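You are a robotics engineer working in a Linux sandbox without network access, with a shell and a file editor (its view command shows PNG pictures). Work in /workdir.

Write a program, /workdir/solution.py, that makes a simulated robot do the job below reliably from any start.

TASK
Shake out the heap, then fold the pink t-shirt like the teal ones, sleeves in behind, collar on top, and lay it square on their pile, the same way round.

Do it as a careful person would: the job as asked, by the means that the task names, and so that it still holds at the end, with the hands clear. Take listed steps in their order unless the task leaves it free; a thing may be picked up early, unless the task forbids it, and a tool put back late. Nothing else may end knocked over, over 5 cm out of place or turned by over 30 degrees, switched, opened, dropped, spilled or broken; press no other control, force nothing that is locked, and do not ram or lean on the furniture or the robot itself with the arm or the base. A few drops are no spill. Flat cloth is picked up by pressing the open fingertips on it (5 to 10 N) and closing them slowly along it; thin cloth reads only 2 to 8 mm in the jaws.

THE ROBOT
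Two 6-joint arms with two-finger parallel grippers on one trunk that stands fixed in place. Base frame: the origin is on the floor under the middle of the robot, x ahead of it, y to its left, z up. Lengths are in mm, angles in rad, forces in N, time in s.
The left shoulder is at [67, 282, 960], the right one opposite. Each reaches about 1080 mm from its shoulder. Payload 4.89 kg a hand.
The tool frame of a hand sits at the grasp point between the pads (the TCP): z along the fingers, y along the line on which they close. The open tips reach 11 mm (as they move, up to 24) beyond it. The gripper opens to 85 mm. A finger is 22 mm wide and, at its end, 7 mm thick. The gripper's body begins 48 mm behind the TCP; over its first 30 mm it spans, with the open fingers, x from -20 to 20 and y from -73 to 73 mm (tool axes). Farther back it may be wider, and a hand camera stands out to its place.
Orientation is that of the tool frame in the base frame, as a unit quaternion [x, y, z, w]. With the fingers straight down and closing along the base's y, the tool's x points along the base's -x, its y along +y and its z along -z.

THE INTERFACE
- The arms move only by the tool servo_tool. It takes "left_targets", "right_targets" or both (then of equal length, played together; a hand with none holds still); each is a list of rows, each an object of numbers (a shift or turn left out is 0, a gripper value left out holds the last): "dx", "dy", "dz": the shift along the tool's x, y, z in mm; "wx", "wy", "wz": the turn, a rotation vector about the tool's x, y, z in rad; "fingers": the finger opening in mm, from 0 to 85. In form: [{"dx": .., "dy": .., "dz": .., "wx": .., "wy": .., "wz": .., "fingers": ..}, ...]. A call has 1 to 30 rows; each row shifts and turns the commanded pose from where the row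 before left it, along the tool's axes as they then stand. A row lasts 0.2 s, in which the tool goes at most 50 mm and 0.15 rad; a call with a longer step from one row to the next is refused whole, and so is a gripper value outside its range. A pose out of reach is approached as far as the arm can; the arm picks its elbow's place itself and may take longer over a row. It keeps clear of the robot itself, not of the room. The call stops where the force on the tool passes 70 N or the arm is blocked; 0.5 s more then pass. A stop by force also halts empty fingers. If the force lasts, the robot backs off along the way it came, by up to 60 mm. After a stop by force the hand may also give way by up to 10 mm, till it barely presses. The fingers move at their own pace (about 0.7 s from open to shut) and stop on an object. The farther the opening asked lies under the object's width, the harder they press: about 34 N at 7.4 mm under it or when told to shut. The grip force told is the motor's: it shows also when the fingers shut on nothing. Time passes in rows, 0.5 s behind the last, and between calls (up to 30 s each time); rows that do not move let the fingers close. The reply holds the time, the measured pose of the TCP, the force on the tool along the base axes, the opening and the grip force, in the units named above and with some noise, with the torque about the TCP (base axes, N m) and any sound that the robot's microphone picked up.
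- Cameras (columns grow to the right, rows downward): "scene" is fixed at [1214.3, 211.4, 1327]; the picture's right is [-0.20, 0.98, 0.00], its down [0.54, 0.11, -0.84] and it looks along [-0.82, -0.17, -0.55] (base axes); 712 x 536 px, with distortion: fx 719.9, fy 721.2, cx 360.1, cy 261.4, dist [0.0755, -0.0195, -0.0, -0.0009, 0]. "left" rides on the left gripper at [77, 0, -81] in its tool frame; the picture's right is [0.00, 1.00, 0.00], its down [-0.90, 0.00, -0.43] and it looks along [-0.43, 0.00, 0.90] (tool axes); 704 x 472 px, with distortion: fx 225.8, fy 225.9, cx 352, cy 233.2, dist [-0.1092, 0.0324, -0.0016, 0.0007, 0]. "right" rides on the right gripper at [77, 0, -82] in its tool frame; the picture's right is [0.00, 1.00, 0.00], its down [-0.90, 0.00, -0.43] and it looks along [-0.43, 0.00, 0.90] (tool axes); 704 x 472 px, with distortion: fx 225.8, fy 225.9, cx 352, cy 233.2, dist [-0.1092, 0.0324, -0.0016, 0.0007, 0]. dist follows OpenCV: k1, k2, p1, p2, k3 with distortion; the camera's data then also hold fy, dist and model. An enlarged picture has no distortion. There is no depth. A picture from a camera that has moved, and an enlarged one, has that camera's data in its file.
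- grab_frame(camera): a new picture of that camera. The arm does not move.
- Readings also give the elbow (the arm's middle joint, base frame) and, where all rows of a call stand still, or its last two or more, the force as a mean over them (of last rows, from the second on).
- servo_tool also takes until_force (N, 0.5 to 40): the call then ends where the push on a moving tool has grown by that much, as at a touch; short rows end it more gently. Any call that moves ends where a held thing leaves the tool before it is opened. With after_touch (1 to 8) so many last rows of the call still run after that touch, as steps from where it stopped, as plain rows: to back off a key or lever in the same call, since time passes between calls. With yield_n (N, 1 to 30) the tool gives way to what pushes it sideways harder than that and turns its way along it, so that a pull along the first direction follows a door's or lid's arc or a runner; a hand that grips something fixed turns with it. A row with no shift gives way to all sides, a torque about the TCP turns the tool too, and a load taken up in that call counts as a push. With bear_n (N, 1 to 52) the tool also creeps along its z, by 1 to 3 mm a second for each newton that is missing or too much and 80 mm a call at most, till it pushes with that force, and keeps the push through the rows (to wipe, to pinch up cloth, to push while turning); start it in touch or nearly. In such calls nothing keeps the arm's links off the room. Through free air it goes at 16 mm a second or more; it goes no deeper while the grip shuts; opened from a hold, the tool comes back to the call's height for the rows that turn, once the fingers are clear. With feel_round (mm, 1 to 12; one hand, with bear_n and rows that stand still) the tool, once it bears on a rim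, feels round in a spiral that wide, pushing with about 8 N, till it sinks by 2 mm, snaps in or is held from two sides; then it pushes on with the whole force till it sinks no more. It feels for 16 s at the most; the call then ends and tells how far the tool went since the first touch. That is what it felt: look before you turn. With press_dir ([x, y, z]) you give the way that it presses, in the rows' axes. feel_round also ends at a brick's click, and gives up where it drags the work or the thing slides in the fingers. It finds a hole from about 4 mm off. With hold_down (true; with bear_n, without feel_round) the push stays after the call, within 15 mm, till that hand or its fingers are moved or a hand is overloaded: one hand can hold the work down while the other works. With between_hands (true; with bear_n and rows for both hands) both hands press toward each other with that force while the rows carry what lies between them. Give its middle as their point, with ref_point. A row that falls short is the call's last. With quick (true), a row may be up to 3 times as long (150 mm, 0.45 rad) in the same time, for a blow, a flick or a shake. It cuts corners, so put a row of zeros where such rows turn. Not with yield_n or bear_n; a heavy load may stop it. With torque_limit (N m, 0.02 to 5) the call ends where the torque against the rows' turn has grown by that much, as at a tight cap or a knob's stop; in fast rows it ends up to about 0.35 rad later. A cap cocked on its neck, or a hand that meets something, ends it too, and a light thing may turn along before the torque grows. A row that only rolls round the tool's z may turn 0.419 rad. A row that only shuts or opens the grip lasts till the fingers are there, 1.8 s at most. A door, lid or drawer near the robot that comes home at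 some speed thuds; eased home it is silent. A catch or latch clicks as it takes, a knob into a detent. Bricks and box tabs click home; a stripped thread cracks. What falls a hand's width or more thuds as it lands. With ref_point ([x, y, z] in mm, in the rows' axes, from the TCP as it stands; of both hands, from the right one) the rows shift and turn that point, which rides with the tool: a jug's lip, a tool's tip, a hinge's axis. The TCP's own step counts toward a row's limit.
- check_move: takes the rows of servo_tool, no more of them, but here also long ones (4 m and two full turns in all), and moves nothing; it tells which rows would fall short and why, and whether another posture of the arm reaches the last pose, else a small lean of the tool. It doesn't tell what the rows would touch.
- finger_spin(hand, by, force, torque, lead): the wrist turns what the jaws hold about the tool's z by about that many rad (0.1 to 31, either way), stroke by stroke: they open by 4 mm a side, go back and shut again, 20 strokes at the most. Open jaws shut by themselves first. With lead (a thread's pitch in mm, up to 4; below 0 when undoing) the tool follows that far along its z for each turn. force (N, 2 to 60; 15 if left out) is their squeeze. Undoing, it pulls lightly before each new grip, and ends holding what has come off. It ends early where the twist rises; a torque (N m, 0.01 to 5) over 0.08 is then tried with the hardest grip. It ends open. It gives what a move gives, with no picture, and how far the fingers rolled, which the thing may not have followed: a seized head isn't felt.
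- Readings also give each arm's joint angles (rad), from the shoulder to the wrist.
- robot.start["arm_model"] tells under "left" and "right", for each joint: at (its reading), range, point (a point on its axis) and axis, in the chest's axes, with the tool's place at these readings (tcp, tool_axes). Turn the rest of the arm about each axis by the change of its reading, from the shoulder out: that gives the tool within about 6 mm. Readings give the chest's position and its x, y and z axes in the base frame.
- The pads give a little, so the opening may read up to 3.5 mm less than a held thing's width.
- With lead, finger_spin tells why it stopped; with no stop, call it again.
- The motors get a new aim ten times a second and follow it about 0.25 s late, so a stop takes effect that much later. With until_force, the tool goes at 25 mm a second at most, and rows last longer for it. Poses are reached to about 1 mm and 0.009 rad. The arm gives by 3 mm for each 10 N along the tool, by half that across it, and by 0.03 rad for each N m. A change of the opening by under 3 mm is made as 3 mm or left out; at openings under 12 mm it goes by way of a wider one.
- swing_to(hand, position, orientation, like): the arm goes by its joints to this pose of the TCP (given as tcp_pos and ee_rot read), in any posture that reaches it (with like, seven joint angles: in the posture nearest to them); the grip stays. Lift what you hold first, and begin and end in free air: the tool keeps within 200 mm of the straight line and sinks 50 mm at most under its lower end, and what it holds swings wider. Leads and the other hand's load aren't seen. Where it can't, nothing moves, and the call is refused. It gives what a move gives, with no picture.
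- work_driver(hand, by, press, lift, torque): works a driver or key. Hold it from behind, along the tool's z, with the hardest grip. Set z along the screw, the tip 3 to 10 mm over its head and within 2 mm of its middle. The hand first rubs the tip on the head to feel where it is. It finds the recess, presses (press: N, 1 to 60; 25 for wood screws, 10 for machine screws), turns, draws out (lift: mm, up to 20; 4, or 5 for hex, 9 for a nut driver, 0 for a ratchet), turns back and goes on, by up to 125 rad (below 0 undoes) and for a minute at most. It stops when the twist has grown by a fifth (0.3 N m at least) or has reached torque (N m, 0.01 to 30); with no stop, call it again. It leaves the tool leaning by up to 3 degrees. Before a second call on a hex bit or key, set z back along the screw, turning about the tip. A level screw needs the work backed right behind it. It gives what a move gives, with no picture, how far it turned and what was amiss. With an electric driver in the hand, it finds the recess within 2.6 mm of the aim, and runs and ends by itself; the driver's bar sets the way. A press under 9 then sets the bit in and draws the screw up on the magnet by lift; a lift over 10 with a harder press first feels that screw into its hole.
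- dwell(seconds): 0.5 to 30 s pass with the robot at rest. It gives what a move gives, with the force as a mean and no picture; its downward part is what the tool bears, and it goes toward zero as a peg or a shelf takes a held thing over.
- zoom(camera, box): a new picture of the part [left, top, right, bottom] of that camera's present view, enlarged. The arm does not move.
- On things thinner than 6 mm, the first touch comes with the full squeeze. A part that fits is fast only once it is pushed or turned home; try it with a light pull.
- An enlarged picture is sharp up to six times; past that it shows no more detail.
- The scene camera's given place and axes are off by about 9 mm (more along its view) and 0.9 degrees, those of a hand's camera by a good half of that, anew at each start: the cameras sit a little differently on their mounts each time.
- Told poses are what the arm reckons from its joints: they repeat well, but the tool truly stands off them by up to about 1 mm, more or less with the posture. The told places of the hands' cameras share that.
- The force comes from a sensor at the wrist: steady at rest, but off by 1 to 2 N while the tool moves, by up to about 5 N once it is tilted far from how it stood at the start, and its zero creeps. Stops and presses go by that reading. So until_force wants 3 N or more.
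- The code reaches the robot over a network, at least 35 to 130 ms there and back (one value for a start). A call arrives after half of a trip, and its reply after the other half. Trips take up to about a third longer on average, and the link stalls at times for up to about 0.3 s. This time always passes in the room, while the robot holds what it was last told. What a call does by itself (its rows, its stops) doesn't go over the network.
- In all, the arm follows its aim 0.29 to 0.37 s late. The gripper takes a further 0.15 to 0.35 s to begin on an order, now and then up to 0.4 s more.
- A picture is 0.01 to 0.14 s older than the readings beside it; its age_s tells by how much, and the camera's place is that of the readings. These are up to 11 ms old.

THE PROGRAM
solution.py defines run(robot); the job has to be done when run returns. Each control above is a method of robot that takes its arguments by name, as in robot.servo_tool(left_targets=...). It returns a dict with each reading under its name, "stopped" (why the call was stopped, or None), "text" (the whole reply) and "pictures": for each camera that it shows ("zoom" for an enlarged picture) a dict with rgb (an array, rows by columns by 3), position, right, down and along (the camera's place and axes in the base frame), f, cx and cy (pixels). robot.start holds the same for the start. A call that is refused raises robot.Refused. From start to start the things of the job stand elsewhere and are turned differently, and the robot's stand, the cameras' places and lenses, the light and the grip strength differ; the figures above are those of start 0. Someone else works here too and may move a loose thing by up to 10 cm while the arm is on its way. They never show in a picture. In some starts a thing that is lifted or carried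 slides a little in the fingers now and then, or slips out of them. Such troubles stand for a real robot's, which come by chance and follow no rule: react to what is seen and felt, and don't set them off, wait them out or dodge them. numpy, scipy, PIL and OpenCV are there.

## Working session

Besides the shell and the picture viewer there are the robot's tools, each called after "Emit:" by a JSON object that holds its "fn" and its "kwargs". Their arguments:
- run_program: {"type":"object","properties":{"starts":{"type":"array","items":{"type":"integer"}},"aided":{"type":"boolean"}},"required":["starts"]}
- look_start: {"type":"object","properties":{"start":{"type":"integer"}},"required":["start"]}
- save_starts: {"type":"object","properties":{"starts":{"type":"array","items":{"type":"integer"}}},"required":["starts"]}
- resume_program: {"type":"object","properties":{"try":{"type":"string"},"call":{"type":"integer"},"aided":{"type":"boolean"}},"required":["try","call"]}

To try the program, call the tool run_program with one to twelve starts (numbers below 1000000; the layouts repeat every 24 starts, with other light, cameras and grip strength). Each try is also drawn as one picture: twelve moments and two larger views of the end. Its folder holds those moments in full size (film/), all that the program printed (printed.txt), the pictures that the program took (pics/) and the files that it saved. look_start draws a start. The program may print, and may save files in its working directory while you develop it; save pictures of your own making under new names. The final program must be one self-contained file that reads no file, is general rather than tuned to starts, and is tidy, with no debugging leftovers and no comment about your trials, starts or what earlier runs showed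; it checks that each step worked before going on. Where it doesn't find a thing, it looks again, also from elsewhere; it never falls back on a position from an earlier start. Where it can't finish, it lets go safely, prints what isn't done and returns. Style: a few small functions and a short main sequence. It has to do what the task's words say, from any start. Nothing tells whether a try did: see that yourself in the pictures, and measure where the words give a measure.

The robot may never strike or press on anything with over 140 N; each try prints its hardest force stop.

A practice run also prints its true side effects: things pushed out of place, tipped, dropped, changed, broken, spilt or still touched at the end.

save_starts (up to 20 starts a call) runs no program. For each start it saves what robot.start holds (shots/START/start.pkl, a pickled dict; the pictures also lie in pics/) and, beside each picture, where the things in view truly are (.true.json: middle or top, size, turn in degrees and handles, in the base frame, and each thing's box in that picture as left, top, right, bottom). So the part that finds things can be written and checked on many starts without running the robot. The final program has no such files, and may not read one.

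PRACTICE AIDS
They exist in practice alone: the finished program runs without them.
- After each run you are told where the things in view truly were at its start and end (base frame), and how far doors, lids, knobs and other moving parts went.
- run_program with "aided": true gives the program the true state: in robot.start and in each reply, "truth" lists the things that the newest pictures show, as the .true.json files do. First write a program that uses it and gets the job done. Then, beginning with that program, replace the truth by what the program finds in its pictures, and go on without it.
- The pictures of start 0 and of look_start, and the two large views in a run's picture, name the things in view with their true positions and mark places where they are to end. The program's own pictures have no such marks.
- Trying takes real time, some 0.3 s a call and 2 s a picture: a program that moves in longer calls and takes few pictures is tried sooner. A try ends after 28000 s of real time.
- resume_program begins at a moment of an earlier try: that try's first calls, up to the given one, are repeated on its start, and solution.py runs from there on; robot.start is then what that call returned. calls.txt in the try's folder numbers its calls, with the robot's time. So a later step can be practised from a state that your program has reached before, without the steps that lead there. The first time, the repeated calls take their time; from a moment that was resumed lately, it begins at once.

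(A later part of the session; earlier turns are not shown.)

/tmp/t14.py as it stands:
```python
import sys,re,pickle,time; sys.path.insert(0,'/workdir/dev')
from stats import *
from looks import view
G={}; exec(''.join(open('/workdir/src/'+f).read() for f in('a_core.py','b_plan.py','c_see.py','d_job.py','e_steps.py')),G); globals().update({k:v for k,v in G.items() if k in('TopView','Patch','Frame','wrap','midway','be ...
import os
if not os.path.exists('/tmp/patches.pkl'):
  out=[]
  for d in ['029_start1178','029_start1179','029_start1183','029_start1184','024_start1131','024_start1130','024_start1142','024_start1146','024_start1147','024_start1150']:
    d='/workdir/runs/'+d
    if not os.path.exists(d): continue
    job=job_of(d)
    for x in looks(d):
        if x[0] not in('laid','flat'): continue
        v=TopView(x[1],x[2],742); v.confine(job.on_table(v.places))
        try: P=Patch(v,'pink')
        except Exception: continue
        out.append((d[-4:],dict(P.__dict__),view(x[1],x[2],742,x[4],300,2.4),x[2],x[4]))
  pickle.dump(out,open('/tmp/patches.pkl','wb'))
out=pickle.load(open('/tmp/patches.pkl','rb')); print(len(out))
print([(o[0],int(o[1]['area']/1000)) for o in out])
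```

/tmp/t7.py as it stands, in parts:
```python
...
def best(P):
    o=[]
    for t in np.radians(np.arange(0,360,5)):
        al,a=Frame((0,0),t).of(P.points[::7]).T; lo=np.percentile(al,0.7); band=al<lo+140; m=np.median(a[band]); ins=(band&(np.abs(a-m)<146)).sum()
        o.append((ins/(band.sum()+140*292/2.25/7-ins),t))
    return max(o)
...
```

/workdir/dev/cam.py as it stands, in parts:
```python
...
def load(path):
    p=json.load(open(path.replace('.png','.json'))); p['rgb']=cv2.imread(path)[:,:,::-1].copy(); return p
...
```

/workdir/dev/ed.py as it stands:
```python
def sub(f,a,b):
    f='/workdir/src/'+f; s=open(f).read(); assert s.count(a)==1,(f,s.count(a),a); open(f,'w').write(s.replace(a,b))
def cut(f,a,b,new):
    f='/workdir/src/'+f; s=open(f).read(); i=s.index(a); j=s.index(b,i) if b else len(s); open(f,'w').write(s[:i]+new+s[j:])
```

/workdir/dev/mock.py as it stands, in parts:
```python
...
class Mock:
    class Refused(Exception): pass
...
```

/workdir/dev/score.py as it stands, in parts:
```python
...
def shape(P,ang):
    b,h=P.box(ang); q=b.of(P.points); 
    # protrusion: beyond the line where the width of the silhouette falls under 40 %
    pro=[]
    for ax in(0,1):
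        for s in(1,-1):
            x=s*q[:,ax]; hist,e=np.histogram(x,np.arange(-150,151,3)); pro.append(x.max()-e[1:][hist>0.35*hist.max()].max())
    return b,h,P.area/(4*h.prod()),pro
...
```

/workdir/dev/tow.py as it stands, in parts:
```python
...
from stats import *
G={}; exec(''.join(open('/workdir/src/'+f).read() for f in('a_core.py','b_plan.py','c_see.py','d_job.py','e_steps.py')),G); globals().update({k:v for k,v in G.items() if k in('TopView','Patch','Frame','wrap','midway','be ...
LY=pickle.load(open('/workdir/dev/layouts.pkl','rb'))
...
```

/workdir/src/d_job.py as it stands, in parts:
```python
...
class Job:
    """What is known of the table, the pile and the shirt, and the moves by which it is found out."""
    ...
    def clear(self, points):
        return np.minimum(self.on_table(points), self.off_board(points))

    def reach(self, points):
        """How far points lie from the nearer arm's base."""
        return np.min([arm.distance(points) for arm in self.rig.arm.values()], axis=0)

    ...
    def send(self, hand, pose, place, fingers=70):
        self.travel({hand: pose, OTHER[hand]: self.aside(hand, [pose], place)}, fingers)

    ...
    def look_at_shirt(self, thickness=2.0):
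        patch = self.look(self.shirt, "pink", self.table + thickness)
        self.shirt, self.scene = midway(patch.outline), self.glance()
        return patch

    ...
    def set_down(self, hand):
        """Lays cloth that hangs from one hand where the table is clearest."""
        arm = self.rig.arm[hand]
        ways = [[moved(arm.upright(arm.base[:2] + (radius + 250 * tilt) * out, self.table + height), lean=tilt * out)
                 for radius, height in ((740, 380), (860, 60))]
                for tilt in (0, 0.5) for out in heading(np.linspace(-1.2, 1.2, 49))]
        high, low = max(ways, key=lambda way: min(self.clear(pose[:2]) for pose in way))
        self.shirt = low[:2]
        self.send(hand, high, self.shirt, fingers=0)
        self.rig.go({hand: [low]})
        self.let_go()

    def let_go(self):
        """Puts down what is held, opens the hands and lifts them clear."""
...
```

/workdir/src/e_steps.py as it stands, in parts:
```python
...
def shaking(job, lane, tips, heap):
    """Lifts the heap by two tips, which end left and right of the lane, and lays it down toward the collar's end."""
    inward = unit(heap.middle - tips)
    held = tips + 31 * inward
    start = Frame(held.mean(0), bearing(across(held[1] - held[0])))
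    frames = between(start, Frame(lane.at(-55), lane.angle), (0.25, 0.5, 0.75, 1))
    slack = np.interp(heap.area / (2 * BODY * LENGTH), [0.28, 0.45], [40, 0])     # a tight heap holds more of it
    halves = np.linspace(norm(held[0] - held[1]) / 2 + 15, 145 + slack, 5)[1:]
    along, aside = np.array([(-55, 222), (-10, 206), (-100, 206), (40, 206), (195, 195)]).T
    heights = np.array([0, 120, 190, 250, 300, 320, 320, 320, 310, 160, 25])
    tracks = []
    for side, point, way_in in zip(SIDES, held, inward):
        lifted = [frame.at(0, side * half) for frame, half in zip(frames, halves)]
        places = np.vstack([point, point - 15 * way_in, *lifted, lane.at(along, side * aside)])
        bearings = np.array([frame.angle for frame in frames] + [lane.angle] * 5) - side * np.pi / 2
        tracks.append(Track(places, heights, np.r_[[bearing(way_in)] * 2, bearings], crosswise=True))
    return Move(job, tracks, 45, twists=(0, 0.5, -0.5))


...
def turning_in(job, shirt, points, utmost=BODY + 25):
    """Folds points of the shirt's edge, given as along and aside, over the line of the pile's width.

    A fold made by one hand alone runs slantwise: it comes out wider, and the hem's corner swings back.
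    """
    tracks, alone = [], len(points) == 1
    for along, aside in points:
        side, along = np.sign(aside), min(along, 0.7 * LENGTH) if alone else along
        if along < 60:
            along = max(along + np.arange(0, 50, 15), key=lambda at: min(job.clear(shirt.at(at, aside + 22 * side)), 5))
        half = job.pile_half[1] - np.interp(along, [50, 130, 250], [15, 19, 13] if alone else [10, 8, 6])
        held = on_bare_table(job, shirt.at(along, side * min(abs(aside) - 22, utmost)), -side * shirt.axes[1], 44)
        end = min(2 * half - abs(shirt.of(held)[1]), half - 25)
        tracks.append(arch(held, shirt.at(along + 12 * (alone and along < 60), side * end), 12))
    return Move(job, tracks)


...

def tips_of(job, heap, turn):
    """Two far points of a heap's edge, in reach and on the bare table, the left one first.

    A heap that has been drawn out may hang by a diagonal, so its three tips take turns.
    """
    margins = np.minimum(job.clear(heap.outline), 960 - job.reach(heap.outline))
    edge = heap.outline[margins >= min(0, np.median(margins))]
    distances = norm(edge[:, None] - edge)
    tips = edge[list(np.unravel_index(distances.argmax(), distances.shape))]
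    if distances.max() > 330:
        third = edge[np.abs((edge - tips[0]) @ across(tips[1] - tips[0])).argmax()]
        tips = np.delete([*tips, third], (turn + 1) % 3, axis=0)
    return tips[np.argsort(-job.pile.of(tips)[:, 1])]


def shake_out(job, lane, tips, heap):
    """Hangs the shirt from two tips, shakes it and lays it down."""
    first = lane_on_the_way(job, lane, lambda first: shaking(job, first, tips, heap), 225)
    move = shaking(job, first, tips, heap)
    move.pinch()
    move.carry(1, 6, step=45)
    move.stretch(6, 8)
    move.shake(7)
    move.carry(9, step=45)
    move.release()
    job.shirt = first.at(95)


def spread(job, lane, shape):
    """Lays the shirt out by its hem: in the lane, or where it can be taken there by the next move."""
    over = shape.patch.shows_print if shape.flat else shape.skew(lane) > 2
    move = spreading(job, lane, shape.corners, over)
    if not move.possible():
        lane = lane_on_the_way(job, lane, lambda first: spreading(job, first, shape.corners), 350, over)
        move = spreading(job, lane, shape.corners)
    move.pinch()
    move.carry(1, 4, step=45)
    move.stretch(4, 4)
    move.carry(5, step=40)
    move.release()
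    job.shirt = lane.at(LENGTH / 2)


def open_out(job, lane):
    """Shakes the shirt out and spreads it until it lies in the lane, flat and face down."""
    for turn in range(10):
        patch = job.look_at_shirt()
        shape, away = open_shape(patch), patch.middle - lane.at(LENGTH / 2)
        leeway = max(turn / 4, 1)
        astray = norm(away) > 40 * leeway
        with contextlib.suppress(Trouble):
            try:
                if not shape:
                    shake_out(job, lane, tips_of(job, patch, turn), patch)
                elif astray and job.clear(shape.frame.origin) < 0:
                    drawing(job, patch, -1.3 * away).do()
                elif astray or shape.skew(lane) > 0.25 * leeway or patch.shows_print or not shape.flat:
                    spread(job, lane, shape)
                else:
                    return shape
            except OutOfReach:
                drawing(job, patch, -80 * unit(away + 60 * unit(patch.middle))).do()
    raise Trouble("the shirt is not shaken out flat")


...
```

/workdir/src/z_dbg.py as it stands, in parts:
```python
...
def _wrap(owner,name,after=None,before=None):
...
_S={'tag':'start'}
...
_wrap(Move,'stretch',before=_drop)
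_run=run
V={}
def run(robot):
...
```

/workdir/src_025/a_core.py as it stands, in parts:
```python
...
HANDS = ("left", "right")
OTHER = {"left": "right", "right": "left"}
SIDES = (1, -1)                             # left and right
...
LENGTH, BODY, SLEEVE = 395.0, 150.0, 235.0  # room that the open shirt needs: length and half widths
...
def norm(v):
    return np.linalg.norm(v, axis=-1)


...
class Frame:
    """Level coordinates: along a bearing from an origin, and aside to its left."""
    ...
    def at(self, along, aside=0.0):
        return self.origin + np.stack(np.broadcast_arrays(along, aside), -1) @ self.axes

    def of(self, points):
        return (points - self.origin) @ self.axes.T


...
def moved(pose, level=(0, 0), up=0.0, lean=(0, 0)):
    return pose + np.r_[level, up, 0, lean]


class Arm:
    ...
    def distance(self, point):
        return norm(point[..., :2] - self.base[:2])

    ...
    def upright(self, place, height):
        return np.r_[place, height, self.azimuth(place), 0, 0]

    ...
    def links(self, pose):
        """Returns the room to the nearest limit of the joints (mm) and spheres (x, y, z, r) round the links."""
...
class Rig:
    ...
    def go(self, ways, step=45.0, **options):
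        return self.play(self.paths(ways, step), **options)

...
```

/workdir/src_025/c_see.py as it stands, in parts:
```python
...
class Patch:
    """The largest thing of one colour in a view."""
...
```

View /tmp/m.png

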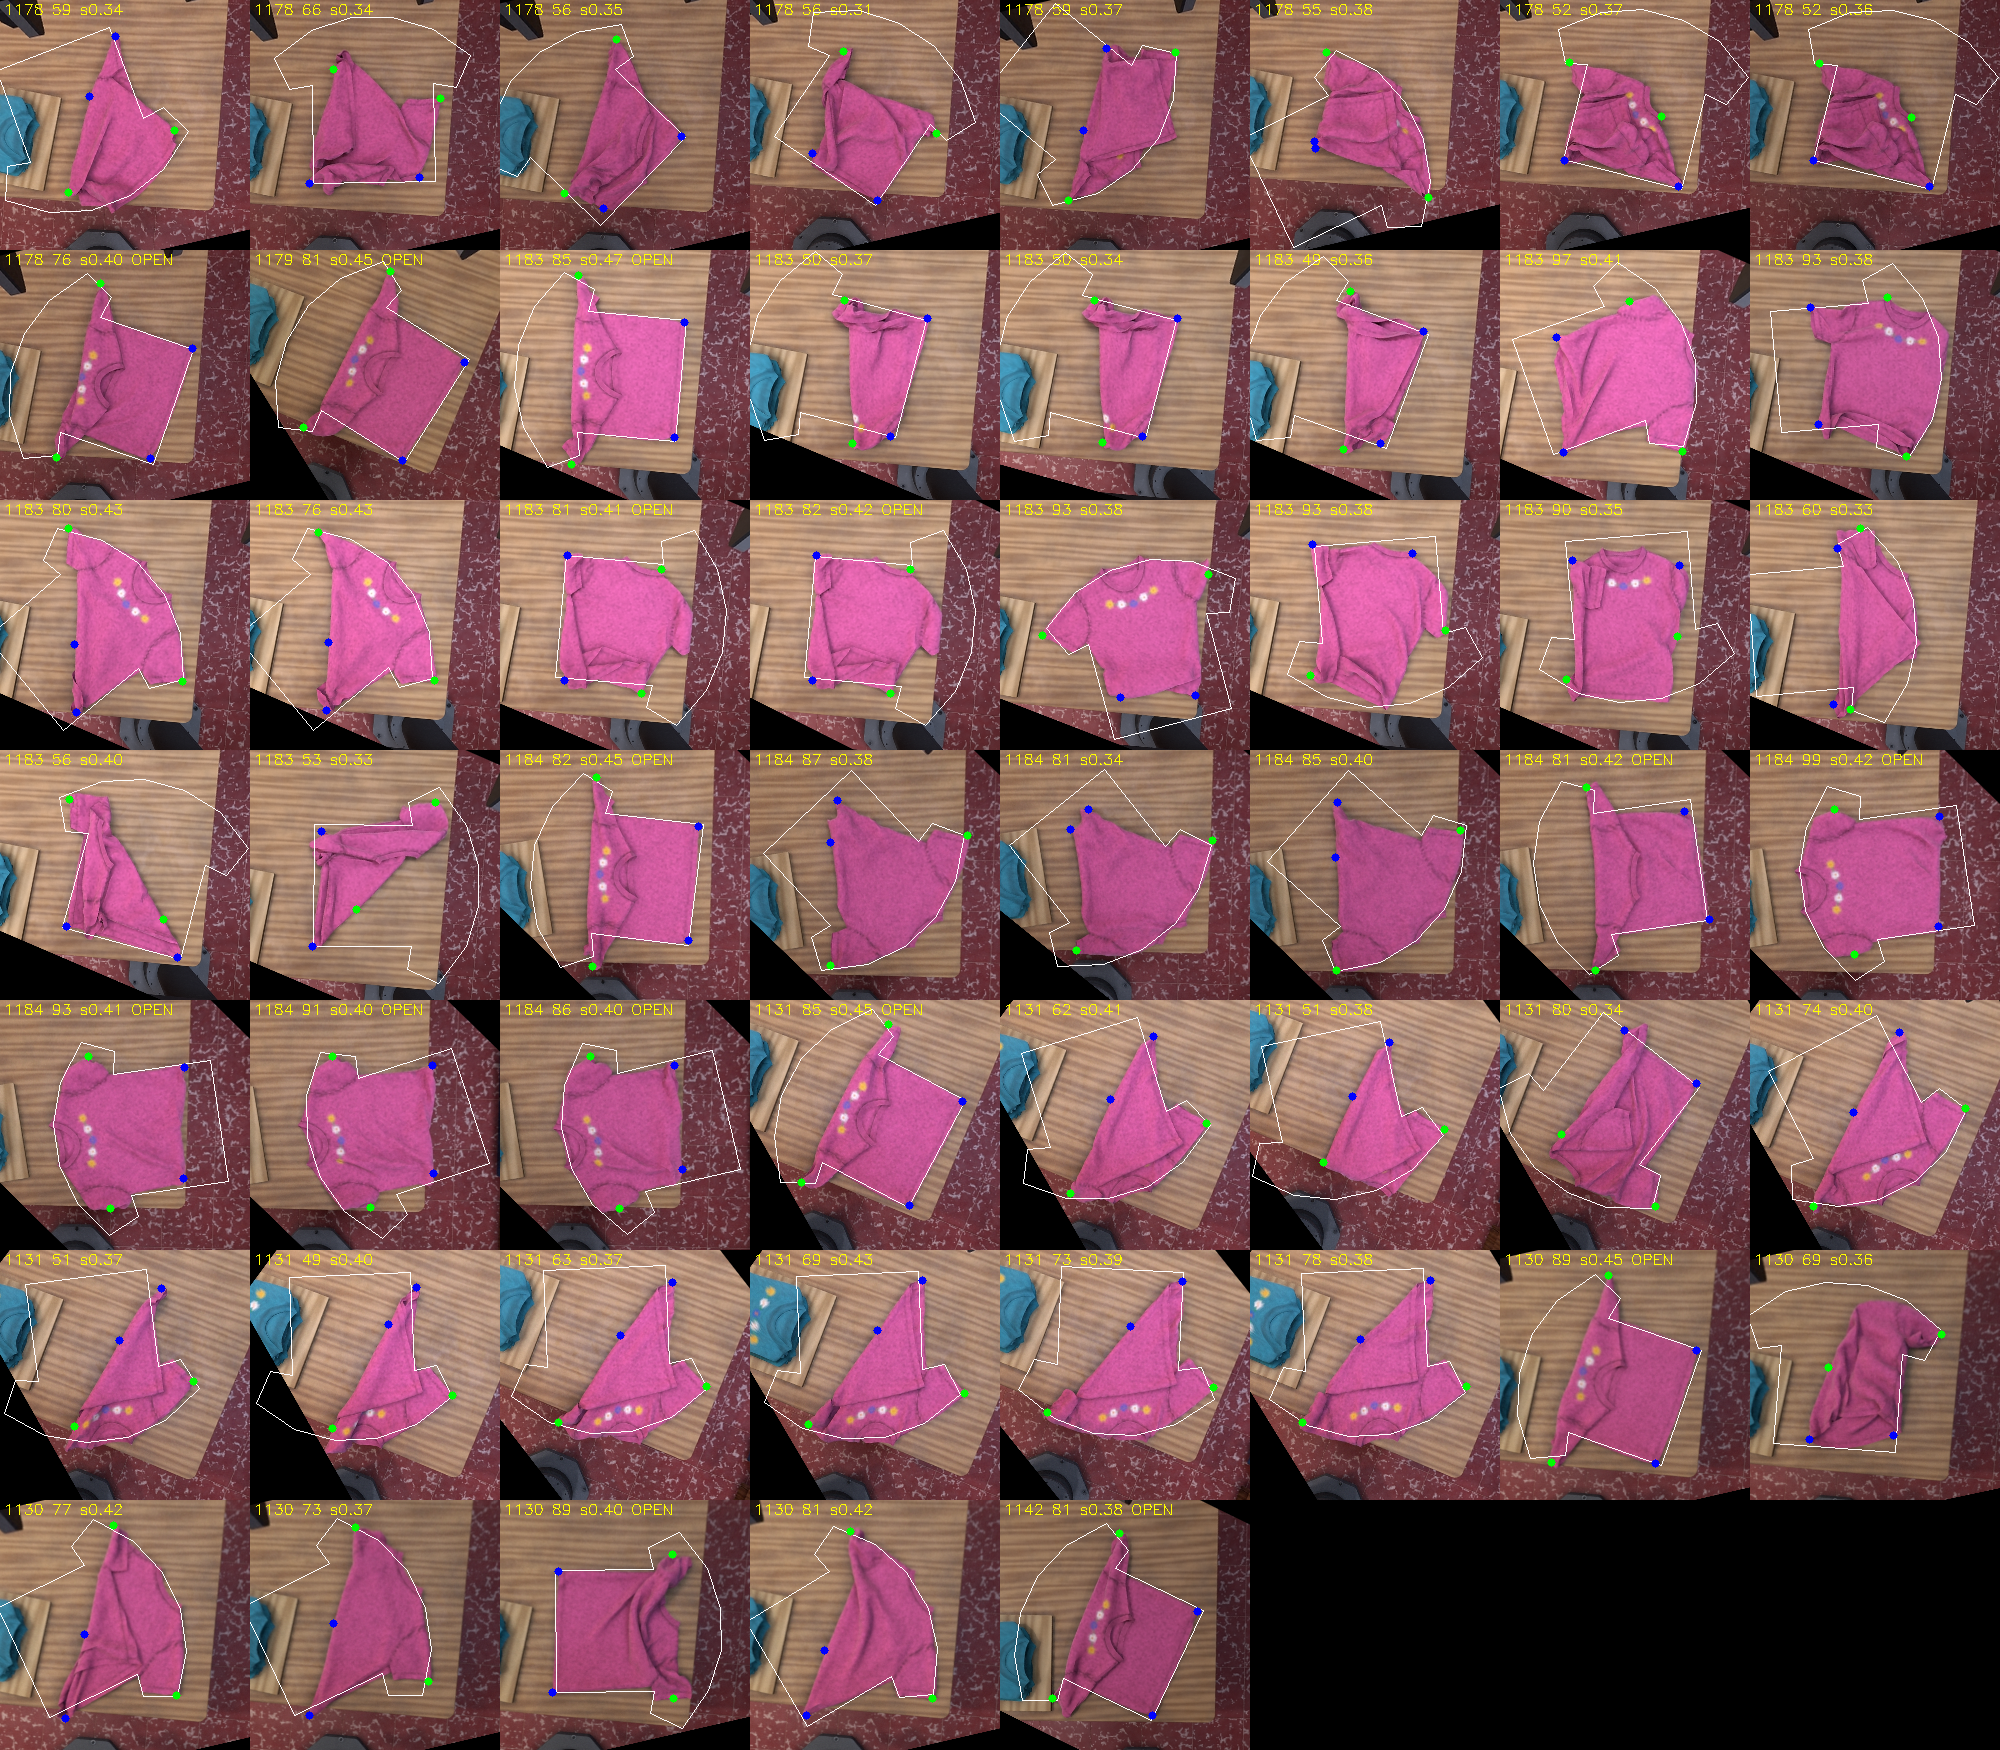

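```bash
cd /workdir && cp -r src src_029 && python - <<'E'
exec(open('dev/ed.py').read())
cut('e_steps.py','def tips_of(','def shake_out(','''def cuffs_of(heap):
    """Where the cuffs would be on the flat shirt whose outline follows the heap's best."""
    side = np.array([(0, BODY), (235, BODY), (225, SLEEVE - 35), (300, SLEEVE), (365, BODY), (LENGTH, 50)]) - [0, 4]
    outline, steps = np.float32(np.vstack([side, side[::-1] * [1, -1]])), np.arange(-600, 600, 5.0)
    depth = np.array([[cv2.pointPolygonTest(outline, (along, aside), True) for aside in steps] for along in steps])
    match = np.exp(-np.abs(depth) / 18) + np.minimum(depth, 0) / 80
    middles = np.mgrid[80:320:10, -120:121:10].reshape(2, -1).T

    def options():
        for angle in np.radians(np.arange(0, 360, 5)):
            frame = Frame(heap.middle, angle)
            along, aside = np.searchsorted(steps[:-1], frame.of(heap.outline[::10]) + middles[:, None]).T
            scores = match[along, aside].mean(0)
            yield scores.max(), Frame(frame.at(*-middles[scores.argmax()]), angle)
    return max(options(), key=lambda option: option[0])[1].at(290, (SLEEVE + 40) * np.array(SIDES))


def tips_of(job, heap, turn):
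    """Two points of a heap's edge, in reach and on the bare table, the left one first.

    They are the cuffs where enough lies open to tell these; otherwise, and now and then for a change, two far points.
    """
    margins = np.minimum(job.clear(heap.outline), 960 - job.reach(heap.outline))
    edge = heap.outline[margins >= min(0, np.median(margins))]
    if heap.area > 0.9 * BODY * LENGTH and turn % 4 < 3:
        tips = edge[norm(edge[:, None] - cuffs_of(heap)).argmin(0)]
    else:
        distances = norm(edge[:, None] - edge)
        tips = edge[list(np.unravel_index(distances.argmax(), distances.shape))]
    return tips[np.argsort(-job.pile.of(tips)[:, 1])]


''')
sub('e_steps.py','''    slack = np.interp(heap.area / (2 * BODY * LENGTH), [0.28, 0.45], [40, 0])     # a tight heap holds more of it
    halves = np.linspace(norm(held[0] - held[1]) / 2 + 15, 145 + slack, 5)[1:]
''','''    halves = np.linspace(norm(held[0] - held[1]) / 2 + 15, 145, 5)[1:]
''')
sub('e_steps.py','''    for turn in range(10):
        patch = job.look_at_shirt()
''','''    spreads = 0
    for turn in range(10):
        patch = job.look_at_shirt()
''')
sub('e_steps.py','''                if not shape:
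                    shake_out(job, lane, tips_of(job, patch, turn), patch)
''','''                if not shape or spreads > 1 and not shape.flat:
                    shake_out(job, lane, tips_of(job, patch, turn), patch)
                    spreads = 0
''')
sub('e_steps.py','''                    spread(job, lane, shape)
''','''                    spread(job, lane, shape)
                    spreads += 1
''')
sub('e_steps.py','[15, 19, 13] if alone else [10, 8, 6]','[17, 22, 16] if alone else [11, 10, 8]')
cut('d_job.py','''        """Lays cloth that hangs from one hand where''','''        self.let_go()

    def let_go''','''        """Lays cloth that hangs from one hand on the clear table, toward where both can reach it."""
        arm, spots = self.rig.arm[hand], self.pile.at(*np.mgrid[-800:801:20, -800:801:20].reshape(2, -1))
        own, other = arm.distance(spots), self.rig.arm[OTHER[hand]].distance(spots)
        self.shirt = spots[np.min([self.clear(spots), own - 350, 1030 - own, 1200 - other], axis=0).argmax()]
        pose = moved(arm.upright(self.shirt, self.table + 380), lean=(self.shirt - arm.base[:2]) / 1600)
        self.send(hand, pose, self.shirt, fingers=0)
        self.rig.go({hand: [moved(pose, up=-320)]})
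''')
E
cat > /tmp/t11.py <<'E'
import glob,re,numpy as np,pickle
src=''.join(open(f'/workdir/src/{f}').read() for f in('a_core.py','b_plan.py','c_see.py','d_job.py','e_steps.py'))
exec(src)
num=lambda s:[float(x) for x in re.findall(r'-?\d+\.?\d*',s)]
out={}
class R: start=pickle.load(open('/workdir/shots/0/start.pkl','rb'))
for f in glob.glob('/workdir/runs/02[56]_start*/log.txt'):
    k=int(f.split('start')[1].split('/')[0])%24
    t=open(f).read(); line=lambda k:[l[len(k):] for l in t.split('\n') if l.startswith(k)]
    job=Job(R); job.table=740; p=num(line('PILE')[0]); job.pile=Frame(p[:2],np.radians(p[2])); job.pile_half=np.array(p[3:5])/2; job.rim=np.array(eval(line('RIM')[0]),float)
    s=''; P=[]
    job.send=lambda h,p,*a,**k:P.append(p); job.rig.go=lambda w:P.append(list(w.values())[0][0]); job.let_go=lambda:0
    for h in HANDS:
        job.set_down(h); a=job.rig.arm[h]
        s+=f' | {h} {np.int32(job.shirt)} clear {job.clear(job.shirt):.0f} own {a.distance(job.shirt):.0f} other {job.rig.arm[OTHER[h]].distance(job.shirt):.0f} room {np.int32(a.links(np.array(P[-2:]))[0])}'
    out[k]=f'L{k}'+s
for k in sorted(out): print(out[k])
E
python /tmp/t11.py; awk 'length>120{print FILENAME": "FNR}' src/[a-e]_*.py; for f in runs/02[569]*/log.txt; do echo -n "$(grep -c 'STEP spread' $f)/$(grep -c 'STEP shake' $f) "; done
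```

```text
L0 | left [744 101] clear 192 own 755 other 861 room [168 274] | right [729  88] clear 191 own 841 other 747 room [108 197]
L1 | left [843 117] clear 199 own 840 other 950 room [109 198] | right [800  59] clear 158 own 882 other 824 room [ 78 159]
L2 | left [ 702 -164] clear 159 own 869 other 692 room [ 88 172] | right [ 738 -208] clear 190 own 711 other 925 room [197 313]
L3 | left [596 470] clear 166 own 539 other 1039 room [165 165] | right [602 357] clear 83 own 948 other 546 room [ 29 100]
L4 | left [765  85] clear 236 own 781 other 868 room [150 251] | right [705  81] clear 215 own 818 other 729 room [124 217]
L5 | left [797 123] clear 218 own 795 other 916 room [141 238] | right [739  80] clear 182 own 844 other 760 room [106 194]
L6 | left [695 -86] clear 214 own 813 other 718 room [128 222] | right [795 -84] clear 216 own 809 other 892 room [131 225]
L7 | left [719 313] clear 208 own 668 other 986 room [224 281] | right [438 312] clear 197 own 825 other 394 room [119 211]
L8 | left [588 436] clear 185 own 528 other 1006 room [156 156] | right [577 347] clear 115 own 926 other 523 room [ 45 120]
L9 | left [ 586 -218] clear 198 own 827 other 563 room [118 209] | right [ 787 -222] clear 220 own 754 other 970 room [169 275]
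L10 | left [784  61] clear 197 own 808 other 870 room [131 226] | right [704  58] clear 197 own 803 other 739 room [135 231]
L11 | left [680 352] clear 208 own 625 other 991 room [242 242] | right [481 324] clear 180 own 856 other 432 room [ 97 183]
L12 | left [703 -82] clear 198 own 817 other 727 room [125 219] | right [823 -94] clear 198 own 830 other 920 room [116 207]
L13 | left [803 113] clear 199 own 804 other 915 room [134 230] | right [721 104] clear 184 own 844 other 733 room [106 194]
L14 | left [825  96] clear 197 own 831 other 924 room [115 206] | right [725  95] clear 188 own 842 other 740 room [107 196]
L15 | left [ 655 -200] clear 158 own 860 other 634 room [ 94 180] | right [ 688 -246] clear 198 own 652 other 916 room [234 267]
L16 | left [ 604 -137] clear 213 own 779 other 614 room [151 252] | right [ 604 -137] clear 213 own 614 other 779 room [232 232]
L17 | left [ 606 -176] clear 210 own 809 other 599 room [131 225] | right [ 730 -279] clear 223 own 686 other 969 room [213 297]
L18 | left [839 206] clear 202 own 809 other 1000 room [131 225] | right [774 130] clear 131 own 902 other 771 room [ 63 142]
L19 | left [739 100] clear 198 own 751 other 856 room [170 277] | right [700 105] clear 198 own 828 other 713 room [117 208]
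L20 | left [741  75] clear 218 own 763 other 842 room [162 266] | right [661  73] clear 218 own 778 other 694 room [152 253]
L21 | left [ 668 -191] clear 179 own 863 other 650 room [ 92 177] | right [ 792 -220] clear 219 own 759 other 973 room [165 270]
L22 | left [713 258] clear 207 own 673 other 942 room [221 286] | right [644 209] clear 156 own 859 other 622 room [ 95 180]
L23 | left [ 630 -188] clear 191 own 834 other 615 room [113 203] | right [ 830 -170] clear 220 own 810 other 971 room [130 224]
1/1 1/1 1/1 1/1 1/1 1/1 1/1 1/1 1/1 1/1 1/1 1/1 1/1 1/1 1/1 1/1 1/1 1/1 1/1 1/1 1/1 1/1 1/1 1/1 1/1 1/1 1/12 1/5 1/1 1/1 1/1 3/17 6/14 1/1 1/1 1/1 
```

```bash
cd /workdir && python - <<'E'
import re
s=open('src/z_dbg.py').read()
s=re.sub(r"VARIANTS=.*","VARIANTS={k:dict(drop=(('left','right')[i%2],4)) for i,k in enumerate([1202,1203,1207,1208,1188,1189,1191,1193,1194,1196,1198,1205])}",s)
s=s.replace("_run=run\n","""def _cap(job,*a):
    if job.rig.reading.get('clock',0)>390 and _S['tag'] in('laid','flat'): raise job.robot.Refused('test cap')
_wrap(_G,'shake_out',before=_cap)
_run=run
""")
open('src/z_dbg.py','w').write(s)
E
sh dev/build.sh; export OMP_NUM_THREADS=1; time python dev/mock.py 1202 1203 1207 1208 1188 1189 1191 1193 1194 1196 1198 1205 | cut -c1-250; cat > /tmp/t16.py <<'E'
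exec(open('/tmp/t14.py').read().split("print([")[0])
for name,D,im,c,turn in out[2:5]:
    P=Patch.__new__(Patch); P.__dict__.update(D); t=time.time(); print(G['cuffs_of'](P),time.time()-t)
E
python /tmp/t16.py
```

```text
1202 2 sim 151 cpu 57 gap 3 room 19 lane vu[250   0] 4 first [155  25] -11 4.2lr 2.6lr 0.0rl 2.5rl 2.2lr 4.0lr TROUBLE in carry : a hand lost the cloth TROUBLE in spread : a hand lost the cloth
1203 3 sim 163 cpu 59 gap 22 room 3 lane vu[287  43] 23 first [165  13] -7 4.8rl 3.1rl 4.5lr 0.0l 4.7rl 0.0l TROUBLE in carry : a hand lost the cloth TROUBLE in spread : a hand lost the cloth
1207 7 sim 166 cpu 58 gap -8 room 14 lane vu[251  10] 6 first [254  16] 6 0.8rl 3.1rl 1.5rl 0.0rl 3.7rl 0.2l TROUBLE in carry : a hand lost the cloth TROUBLE in spread : a hand lost the cloth
1208 8 sim 161 cpu 59 gap 32 room 13 lane vu[217 -10] 2 first [221   6] 2 1.2rl 3.6rl 1.2rl 0.0l 2.3rl 0.0l TROUBLE in carry : a hand lost the cloth TROUBLE in spread : a hand lost the cloth
1188 12 sim 149 cpu 44 gap 23 room 13 lane vu[191   3] -5 first [181   9] -5 1.2lr 2.4lr 0.0rl 0.8rl 1.0lr 3.2rl TROUBLE in carry : a hand lost the cloth TROUBLE in spread : a hand lost the cloth
1189 13 sim 162 cpu 66 gap 9 room -2 lane vu[170  21] -8 first [160  17] -8 3.1rl 3.5rl 0.0rl 1.7rl 1.4rl 0.0l TROUBLE in carry : a hand lost the cloth TROUBLE in spread : a hand lost the cloth
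1191 15 sim 149 cpu 77 gap 0 room 2 lane vu[182  10] -8 first [148  53] -23 11.1lr 1.2lr 0.1rl 4.4rl 1.8lr 3.2lr TROUBLE in carry : a hand lost the cloth TROUBLE in spread : a hand lost the cloth
1193 17 sim 151 cpu 40 gap 11 room 19 lane vu[307   0] 3 first [303   5] 3 0.6lr 0.6lr 0.0rl 3.8lr 0.3lr 1.1lr TROUBLE in carry : a hand lost the cloth TROUBLE in spread : a hand lost the cloth
1194 18 sim 161 cpu 52 gap 24 room 13 lane vu[359  90] 47 first [300 210] 92 3.3rl 2.9rl 1.7rl 2.1l 1.3rl 0.0l TROUBLE in carry : a hand lost the cloth TROUBLE in spread : a hand lost the cloth
1196 20 sim 149 cpu 36 gap 22 room 26 lane vu[230   5] 2 first [229  10] 2 0.5rl 0.2rl 0.0rl 0.0rl 0.9lr 2.7rl TROUBLE in carry : a hand lost the cloth TROUBLE in spread : a hand lost the cloth
1198 22 sim 166 cpu 47 gap 33 room 25 lane vu[426 128] 61 first [332 146] 76 0.8rl 0.6rl 0.6rl 0.2l 0.5rl 0.0l TROUBLE in carry : a hand lost the cloth TROUBLE in spread : a hand lost the cloth
1205 5 sim 164 cpu 53 gap 13 room -1 lane vu[233   5] 3 first [151  48] -12 2.6rl 2.7rl 0.0rl 2.1rl 1.1rl 0.0l TROUBLE in carry : a hand lost the cloth TROUBLE in spread : a hand lost the cloth
89
[[ 535.51133486  163.85580106]
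 [ 986.04495922 -151.61123893]] 0.5971603393554688
[[ 901.86365491   61.69217826]
 [ 901.86365491 -488.30782174]] 0.7477560043334961
[[ 550.24867769  160.90802538]
 [1000.78230205 -154.55901461]] 0.5739173889160156
real	5m31.966s
user	9m15.704s
sys	0m41.515s
```

```bash
cd /workdir; ps aux --sort=-%cpu | head -5 | cut -c1-150; grep -n -B6 -A3 VIOLATION /tmp/mock/0_start1207/log.txt | cut -c1-220 | head -40
```

```text
USER       PID %CPU %MEM    VSZ   RSS TTY      STAT START   TIME COMMAND
agent    14303 33.3  0.1   7112  4212 ?        R    00:54   0:00 ps aux --sort=-%cpu
root      8395  1.2  0.0      0     0 ?        I    Dec27   5:22 [kdamond.0]
root         1  1.1  0.3  69376 14448 ?        S<Ll Dec27  10:40 /process_api --firecracker-init --addr 0.0.0.0:2024 --max-ws-buffer-size 32768 --bloc
141-MOVE cost 3.7 [('r', [382, 439], [416, 122], 'lean0.4', 'twist0.30'), ('l', [511, 453], [553, 140], 'lean0.0', 'twist0.00')]
142-route legs 2
143-93 t 116.6 dt0 rows 9 l:[508.86, 471.16, 902.48] F[0, 0, np.float64(0.0)] w35.0 g0.0 r:[366.35, 451.28, 900.56] F[0, 0, np.float64(0.0)] w35.0 g0.1  
144-94 grab_frame {'camera': 'scene'}
145-glance pink 31824 changed 0
146-undisturbed
147:VIOLATION gap -6 room 161 36
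148:VIOLATION gap -8 room 161 33
149-95 t 118.1 dt0 rows 4 l:[508.59, 473.14, 790.79] F[0, 0, np.float64(0.0)] w35.0 g0.0 r:[366.5, 453.38, 791.37] F[0, 0, np.float64(0.0)] w35.0 g0.1  
150-96 t 119.2 dt0 rows 2 l:[508.61, 473.15, 770.8] F[0, 0, np.float64(0.0)] w35.0 g0.0 r:[366.51, 453.4, 771.38] F[0, 0, np.float64(0.0)] w35.0 g0.1  
151-97 t 120.1 dt0 rows 1 l:[508.61, 473.15, 768.0] F[0, 0, np.float64(7.0)] w35.0 g0.0 r:[366.51, 453.4, 768.58] F[0, 0, np.float64(0.0)] w35.0 g0.1  
```

Emit:
{"fn": "run_program", "kwargs": {"starts": [1188,1189,1191,1193,1194,1196,1198,1202,1203,1205,1207,1208]}}

```text
start 1188: the program ran to its end; ended at 336 s after 191 calls; force stops 0; side effects: none; picture: runs/030_start1188/film.png
truly, at the start (base frame, mm): pink t-shirt middle [625.0, -133.0, 773.0], its own corners (two of the hem, then the upper outer ends) [[635.0, -38.0, 746.0], [587.0, -113.0, 742.0], [531.0, -183.0, 742.0], [726.0, -128.0, 741.0]], the middle of its top edge [627.0, -229.0, 755.0], 22% lying open; folded teal t-shirt middle [642.0, 265.0, 779.0], turned 175.0 degrees; folded teal t-shirt middle [636.0, 259.0, 759.0], turned 172.0 degrees; laundry board middle [637.0, 259.0, 744.0], turned 174.0 degrees
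truly, at the end (base frame, mm): pink t-shirt middle [634.0, 261.0, 804.0], its own corners (two of the hem, then the upper outer ends) [[666.0, 134.0, 789.0], [586.0, 216.0, 795.0], [583.0, 231.0, 802.0], [655.0, 286.0, 806.0]], the middle of its top edge [644.0, 193.0, 808.0], 30% lying open; folded teal t-shirt middle [642.0, 265.0, 779.0], turned 175.0 degrees; folded teal t-shirt middle [636.0, 259.0, 759.0], turned 172.0 degrees; laundry board middle [637.0, 259.0, 744.0], turned 174.0 degrees
Not done: the shirt does not lie square on the pile

start 1189: the program ran to its end; ended at 728 s after 325 calls; force stops 0; side effects: none; picture: runs/030_start1189/film.png
truly, at the start (base frame, mm): pink t-shirt middle [754.0, 69.0, 773.0], its own corners (two of the hem, then the upper outer ends) [[765.0, 164.0, 746.0], [717.0, 90.0, 742.0], [659.0, 20.0, 742.0], [855.0, 72.0, 741.0]], the middle of its top edge [755.0, -27.0, 755.0], 23% lying open; folded teal t-shirt middle [697.0, 472.0, 779.0], turned 172.0 degrees; folded teal t-shirt middle [690.0, 467.0, 759.0], turned 170.0 degrees; laundry board middle [692.0, 466.0, 744.0], turned 171.0 degrees
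truly, at the end (base frame, mm): pink t-shirt middle [738.0, 173.0, 745.0], its own corners (two of the hem, then the upper outer ends) [[594.0, -24.0, 748.0], [871.0, -22.0, 751.0], [886.0, 251.0, 741.0], [547.0, 262.0, 741.0]], the middle of its top edge [739.0, 347.0, 751.0], 92% lying open
Not done: the shirt is not shaken out flat

start 1191: the program ran to its end; ended at 393 s after 220 calls; force stops 0; side effects: none; picture: runs/030_start1191/film.png
truly, at the start (base frame, mm): pink t-shirt middle [741.0, -308.0, 773.0], its own corners (two of the hem, then the upper outer ends) [[689.0, -227.0, 746.0], [700.0, -316.0, 742.0], [700.0, -406.0, 742.0], [817.0, -240.0, 741.0]], the middle of its top edge [804.0, -381.0, 755.0], 23% lying open; folded teal t-shirt middle [649.0, 105.0, 779.0], turned 172.0 degrees; folded teal t-shirt middle [643.0, 100.0, 759.0], turned 169.0 degrees; laundry board middle [644.0, 99.0, 744.0], turned 170.0 degrees
truly, at the end (base frame, mm): pink t-shirt middle [647.0, 120.0, 802.0], its own corners (two of the hem, then the upper outer ends) [[662.0, 12.0, 800.0], [619.0, 29.0, 803.0], [659.0, 123.0, 807.0], [672.0, 133.0, 805.0]], the middle of its top edge [636.0, 26.0, 802.0], 28% lying open; folded teal t-shirt middle [649.0, 105.0, 779.0], turned 172.0 degrees; folded teal t-shirt middle [643.0, 100.0, 759.0], turned 169.0 degrees; laundry board middle [644.0, 99.0, 744.0], turned 170.0 degrees

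start 1193: the program ran to its end; ended at 399 s after 230 calls; force stops 0; side effects: none; picture: runs/030_start1193/film.png
truly, at the start (base frame, mm): pink t-shirt middle [473.0, -171.0, 773.0], its own corners (two of the hem, then the upper outer ends) [[526.0, -91.0, 746.0], [449.0, -136.0, 742.0], [367.0, -173.0, 742.0], [565.0, -213.0, 741.0]], the middle of its top edge [431.0, -258.0, 755.0], 23% lying open; folded teal t-shirt middle [736.0, 169.0, 779.0], turned 148.0 degrees; folded teal t-shirt middle [728.0, 166.0, 759.0], turned 145.0 degrees; laundry board middle [729.0, 165.0, 744.0], turned 147.0 degrees
truly, at the end (base frame, mm): pink t-shirt middle [743.0, 183.0, 803.0], its own corners (two of the hem, then the upper outer ends) [[714.0, 81.0, 802.0], [674.0, 104.0, 802.0], [756.0, 229.0, 794.0], [812.0, 199.0, 799.0]], the middle of its top edge [701.0, 107.0, 799.0], 26% lying open; folded teal t-shirt middle [736.0, 169.0, 779.0], turned 148.0 degrees; folded teal t-shirt middle [728.0, 166.0, 759.0], turned 145.0 degrees; laundry board middle [729.0, 165.0, 744.0], turned 147.0 degrees

start 1194: the program ran to its end; ended at 282 s after 151 calls; force stops 0; side effects: none; picture: runs/030_start1194/film.png
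truly, at the start (base frame, mm): pink t-shirt middle [843.0, 124.0, 773.0], its own corners (two of the hem, then the upper outer ends) [[809.0, 214.0, 746.0], [801.0, 125.0, 742.0], [782.0, 37.0, 742.0], [931.0, 174.0, 741.0]], the middle of its top edge [888.0, 40.0, 755.0], 22% lying open; folded teal t-shirt middle [809.0, 571.0, 779.0], turned 177.0 degrees; folded teal t-shirt middle [803.0, 565.0, 759.0], turned 174.0 degrees; laundry board middle [804.0, 565.0, 744.0], turned 176.0 degrees
truly, at the end (base frame, mm): pink t-shirt middle [775.0, 176.0, 739.0], its own corners (two of the hem, then the upper outer ends) [[665.0, 384.0, 742.0], [925.0, 344.0, 750.0], [975.0, 55.0, 748.0], [630.0, 108.0, 652.0]], the middle of its top edge [756.0, 12.0, 742.0], 88% lying open; folded teal t-shirt middle [809.0, 571.0, 779.0], turned 177.0 degrees; folded teal t-shirt middle [803.0, 565.0, 759.0], turned 174.0 degrees; laundry board middle [804.0, 565.0, 744.0], turned 176.0 degrees
Not done: row 1 steps farther than a row can; nothing moved

start 1196: the program ran to its end; ended at 302 s after 189 calls; force stops 0; side effects: none; picture: runs/030_start1196/film.png
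truly, at the start (base frame, mm): pink t-shirt middle [420.0, 11.0, 773.0], its own corners (two of the hem, then the upper outer ends) [[425.0, 106.0, 746.0], [382.0, 28.0, 742.0], [330.0, -45.0, 742.0], [521.0, 21.0, 741.0]], the middle of its top edge [429.0, -85.0, 755.0], 23% lying open; folded teal t-shirt middle [456.0, 429.0, 779.0], turned -178.0 degrees; folded teal t-shirt middle [451.0, 423.0, 759.0], turned 179.0 degrees; laundry board middle [452.0, 422.0, 744.0], turned -179.0 degrees
truly, at the end (base frame, mm): pink t-shirt middle [451.0, 440.0, 802.0], its own corners (two of the hem, then the upper outer ends) [[482.0, 347.0, 799.0], [412.0, 337.0, 808.0], [389.0, 472.0, 802.0], [501.0, 445.0, 799.0]], the middle of its top edge [438.0, 360.0, 796.0], 29% lying open; folded teal t-shirt middle [456.0, 429.0, 779.0], turned -178.0 degrees; folded teal t-shirt middle [451.0, 423.0, 759.0], turned 179.0 degrees; laundry board middle [452.0, 422.0, 744.0], turned -179.0 degrees

start 1198: the program ran to its end; ended at 377 s after 226 calls; force stops 0; side effects: none; picture: runs/030_start1198/film.png
truly, at the start (base frame, mm): pink t-shirt middle [607.0, 192.0, 773.0], its own corners (two of the hem, then the upper outer ends) [[600.0, 287.0, 746.0], [567.0, 204.0, 742.0], [525.0, 125.0, 742.0], [706.0, 216.0, 741.0]], the middle of its top edge [628.0, 98.0, 755.0], 23% lying open; folded teal t-shirt middle [658.0, 634.0, 779.0], turned 171.0 degrees; folded teal t-shirt middle [651.0, 629.0, 759.0], turned 169.0 degrees; laundry board middle [653.0, 628.0, 744.0], turned 170.0 degrees
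truly, at the end (base frame, mm): pink t-shirt middle [655.0, 657.0, 802.0], its own corners (two of the hem, then the upper outer ends) [[658.0, 562.0, 799.0], [555.0, 620.0, 776.0], [609.0, 656.0, 798.0], [674.0, 710.0, 795.0]], the middle of its top edge [642.0, 574.0, 797.0], 29% lying open; folded teal t-shirt middle [658.0, 635.0, 779.0], turned 171.0 degrees; folded teal t-shirt middle [651.0, 629.0, 759.0], turned 169.0 degrees; laundry board middle [653.0, 628.0, 744.0], turned 170.0 degrees

start 1202: the program ran to its end; ended at 281 s after 159 calls; force stops 0; side effects: none; picture: runs/030_start1202/film.png
truly, at the start (base frame, mm): pink t-shirt middle [687.0, -231.0, 773.0], its own corners (two of the hem, then the upper outer ends) [[669.0, -137.0, 746.0], [646.0, -224.0, 742.0], [612.0, -307.0, 742.0], [782.0, -198.0, 741.0]], the middle of its top edge [717.0, -323.0, 755.0], 23% lying open; folded teal t-shirt middle [697.0, 137.0, 779.0], turned 174.0 degrees; folded teal t-shirt middle [691.0, 132.0, 759.0], turned 172.0 degrees; laundry board middle [692.0, 131.0, 744.0], turned 173.0 degrees
truly, at the end (base frame, mm): pink t-shirt middle [699.0, 148.0, 804.0], its own corners (two of the hem, then the upper outer ends) [[727.0, 51.0, 805.0], [669.0, 43.0, 801.0], [679.0, 184.0, 805.0], [748.0, 192.0, 798.0]], the middle of its top edge [687.0, 67.0, 800.0], 27% lying open; folded teal t-shirt middle [697.0, 137.0, 779.0], turned 174.0 degrees; folded teal t-shirt middle [691.0, 132.0, 759.0], turned 172.0 degrees; laundry board middle [692.0, 131.0, 744.0], turned 173.0 degrees

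start 1203: the program ran to its end; ended at 446 s after 214 calls; force stops 0; side effects: none; picture: runs/030_start1203/film.png
truly, at the start (base frame, mm): pink t-shirt middle [614.0, 495.0, 773.0], its own corners (two of the hem, then the upper outer ends) [[522.0, 520.0, 746.0], [588.0, 461.0, 742.0], [648.0, 394.0, 742.0], [626.0, 595.0, 741.0]], the middle of its top edge [709.0, 482.0, 755.0], 23% lying open; folded teal t-shirt middle [300.0, 770.0, 779.0], turned -132.0 degrees; folded teal t-shirt middle [301.0, 762.0, 759.0], turned -135.0 degrees; laundry board middle [302.0, 763.0, 744.0], turned -133.0 degrees
truly, at the end (base frame, mm): pink t-shirt middle [518.0, 456.0, 730.0], its own corners (two of the hem, then the upper outer ends) [[613.0, 294.0, 742.0], [721.0, 528.0, 747.0], [473.0, 689.0, 745.0], [467.0, 356.0, 592.0]], the middle of its top edge [343.0, 491.0, 742.0], 77% lying open
Not done: test cap

start 1205: the program ran to its end; ended at 760 s after 321 calls; force stops 0; side effects: none; picture: runs/030_start1205/film.png
truly, at the start (base frame, mm): pink t-shirt middle [744.0, 71.0, 773.0], its own corners (two of the hem, then the upper outer ends) [[741.0, 167.0, 746.0], [704.0, 86.0, 742.0], [657.0, 9.0, 742.0], [843.0, 89.0, 741.0]], the middle of its top edge [759.0, -24.0, 755.0], 23% lying open; folded teal t-shirt middle [701.0, 478.0, 779.0], turned -177.0 degrees; folded teal t-shirt middle [696.0, 471.0, 759.0], turned -180.0 degrees; laundry board middle [697.0, 471.0, 744.0], turned -179.0 degrees
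truly, at the end (base frame, mm): pink t-shirt middle [732.0, 172.0, 745.0], its own corners (two of the hem, then the upper outer ends) [[596.0, -27.0, 742.0], [877.0, -24.0, 751.0], [892.0, 253.0, 741.0], [557.0, 252.0, 741.0]], the middle of its top edge [729.0, 348.0, 751.0], 92% lying open
Not done: the shirt is not shaken out flat

start 1207: the program ran to its end; ended at 406 s after 223 calls; force stops 0; side effects: none; picture: runs/030_start1207/film.png
truly, at the start (base frame, mm): pink t-shirt middle [409.0, 272.0, 773.0], its own corners (two of the hem, then the upper outer ends) [[400.0, 367.0, 746.0], [369.0, 284.0, 742.0], [328.0, 203.0, 742.0], [508.0, 297.0, 741.0]], the middle of its top edge [432.0, 178.0, 755.0], 23% lying open; folded teal t-shirt middle [388.0, 658.0, 779.0], turned 176.0 degrees; folded teal t-shirt middle [382.0, 653.0, 759.0], turned 173.0 degrees; laundry board middle [383.0, 652.0, 744.0], turned 175.0 degrees
truly, at the end (base frame, mm): pink t-shirt middle [446.0, 300.0, 761.0], its own corners (two of the hem, then the upper outer ends) [[462.0, 235.0, 750.0], [546.0, 222.0, 742.0], [387.0, 370.0, 772.0], [352.0, 382.0, 757.0]], the middle of its top edge [369.0, 405.0, 760.0], 21% lying open
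Not done: test cap

start 1208: the program ran to its end; ended at 469 s after 261 calls; force stops 0; side effects: none; picture: runs/030_start1208/film.png
truly, at the start (base frame, mm): pink t-shirt middle [669.0, 421.0, 773.0], its own corners (two of the hem, then the upper outer ends) [[604.0, 491.0, 746.0], [629.0, 406.0, 742.0], [645.0, 317.0, 742.0], [732.0, 500.0, 741.0]], the middle of its top edge [743.0, 360.0, 755.0], 23% lying open; folded teal t-shirt middle [328.0, 661.0, 779.0], turned -123.0 degrees; folded teal t-shirt middle [330.0, 653.0, 759.0], turned -126.0 degrees; laundry board middle [331.0, 654.0, 744.0], turned -124.0 degrees
truly, at the end (base frame, mm): pink t-shirt middle [305.0, 665.0, 803.0], its own corners (two of the hem, then the upper outer ends) [[403.0, 640.0, 799.0], [344.0, 571.0, 819.0], [270.0, 639.0, 800.0], [283.0, 726.0, 795.0]], the middle of its top edge [372.0, 635.0, 796.0], 30% lying open; folded teal t-shirt middle [328.0, 661.0, 779.0], turned -123.0 degrees; folded teal t-shirt middle [330.0, 653.0, 759.0], turned -126.0 degrees; laundry board middle [331.0, 654.0, 744.0], turned -124.0 degrees
```

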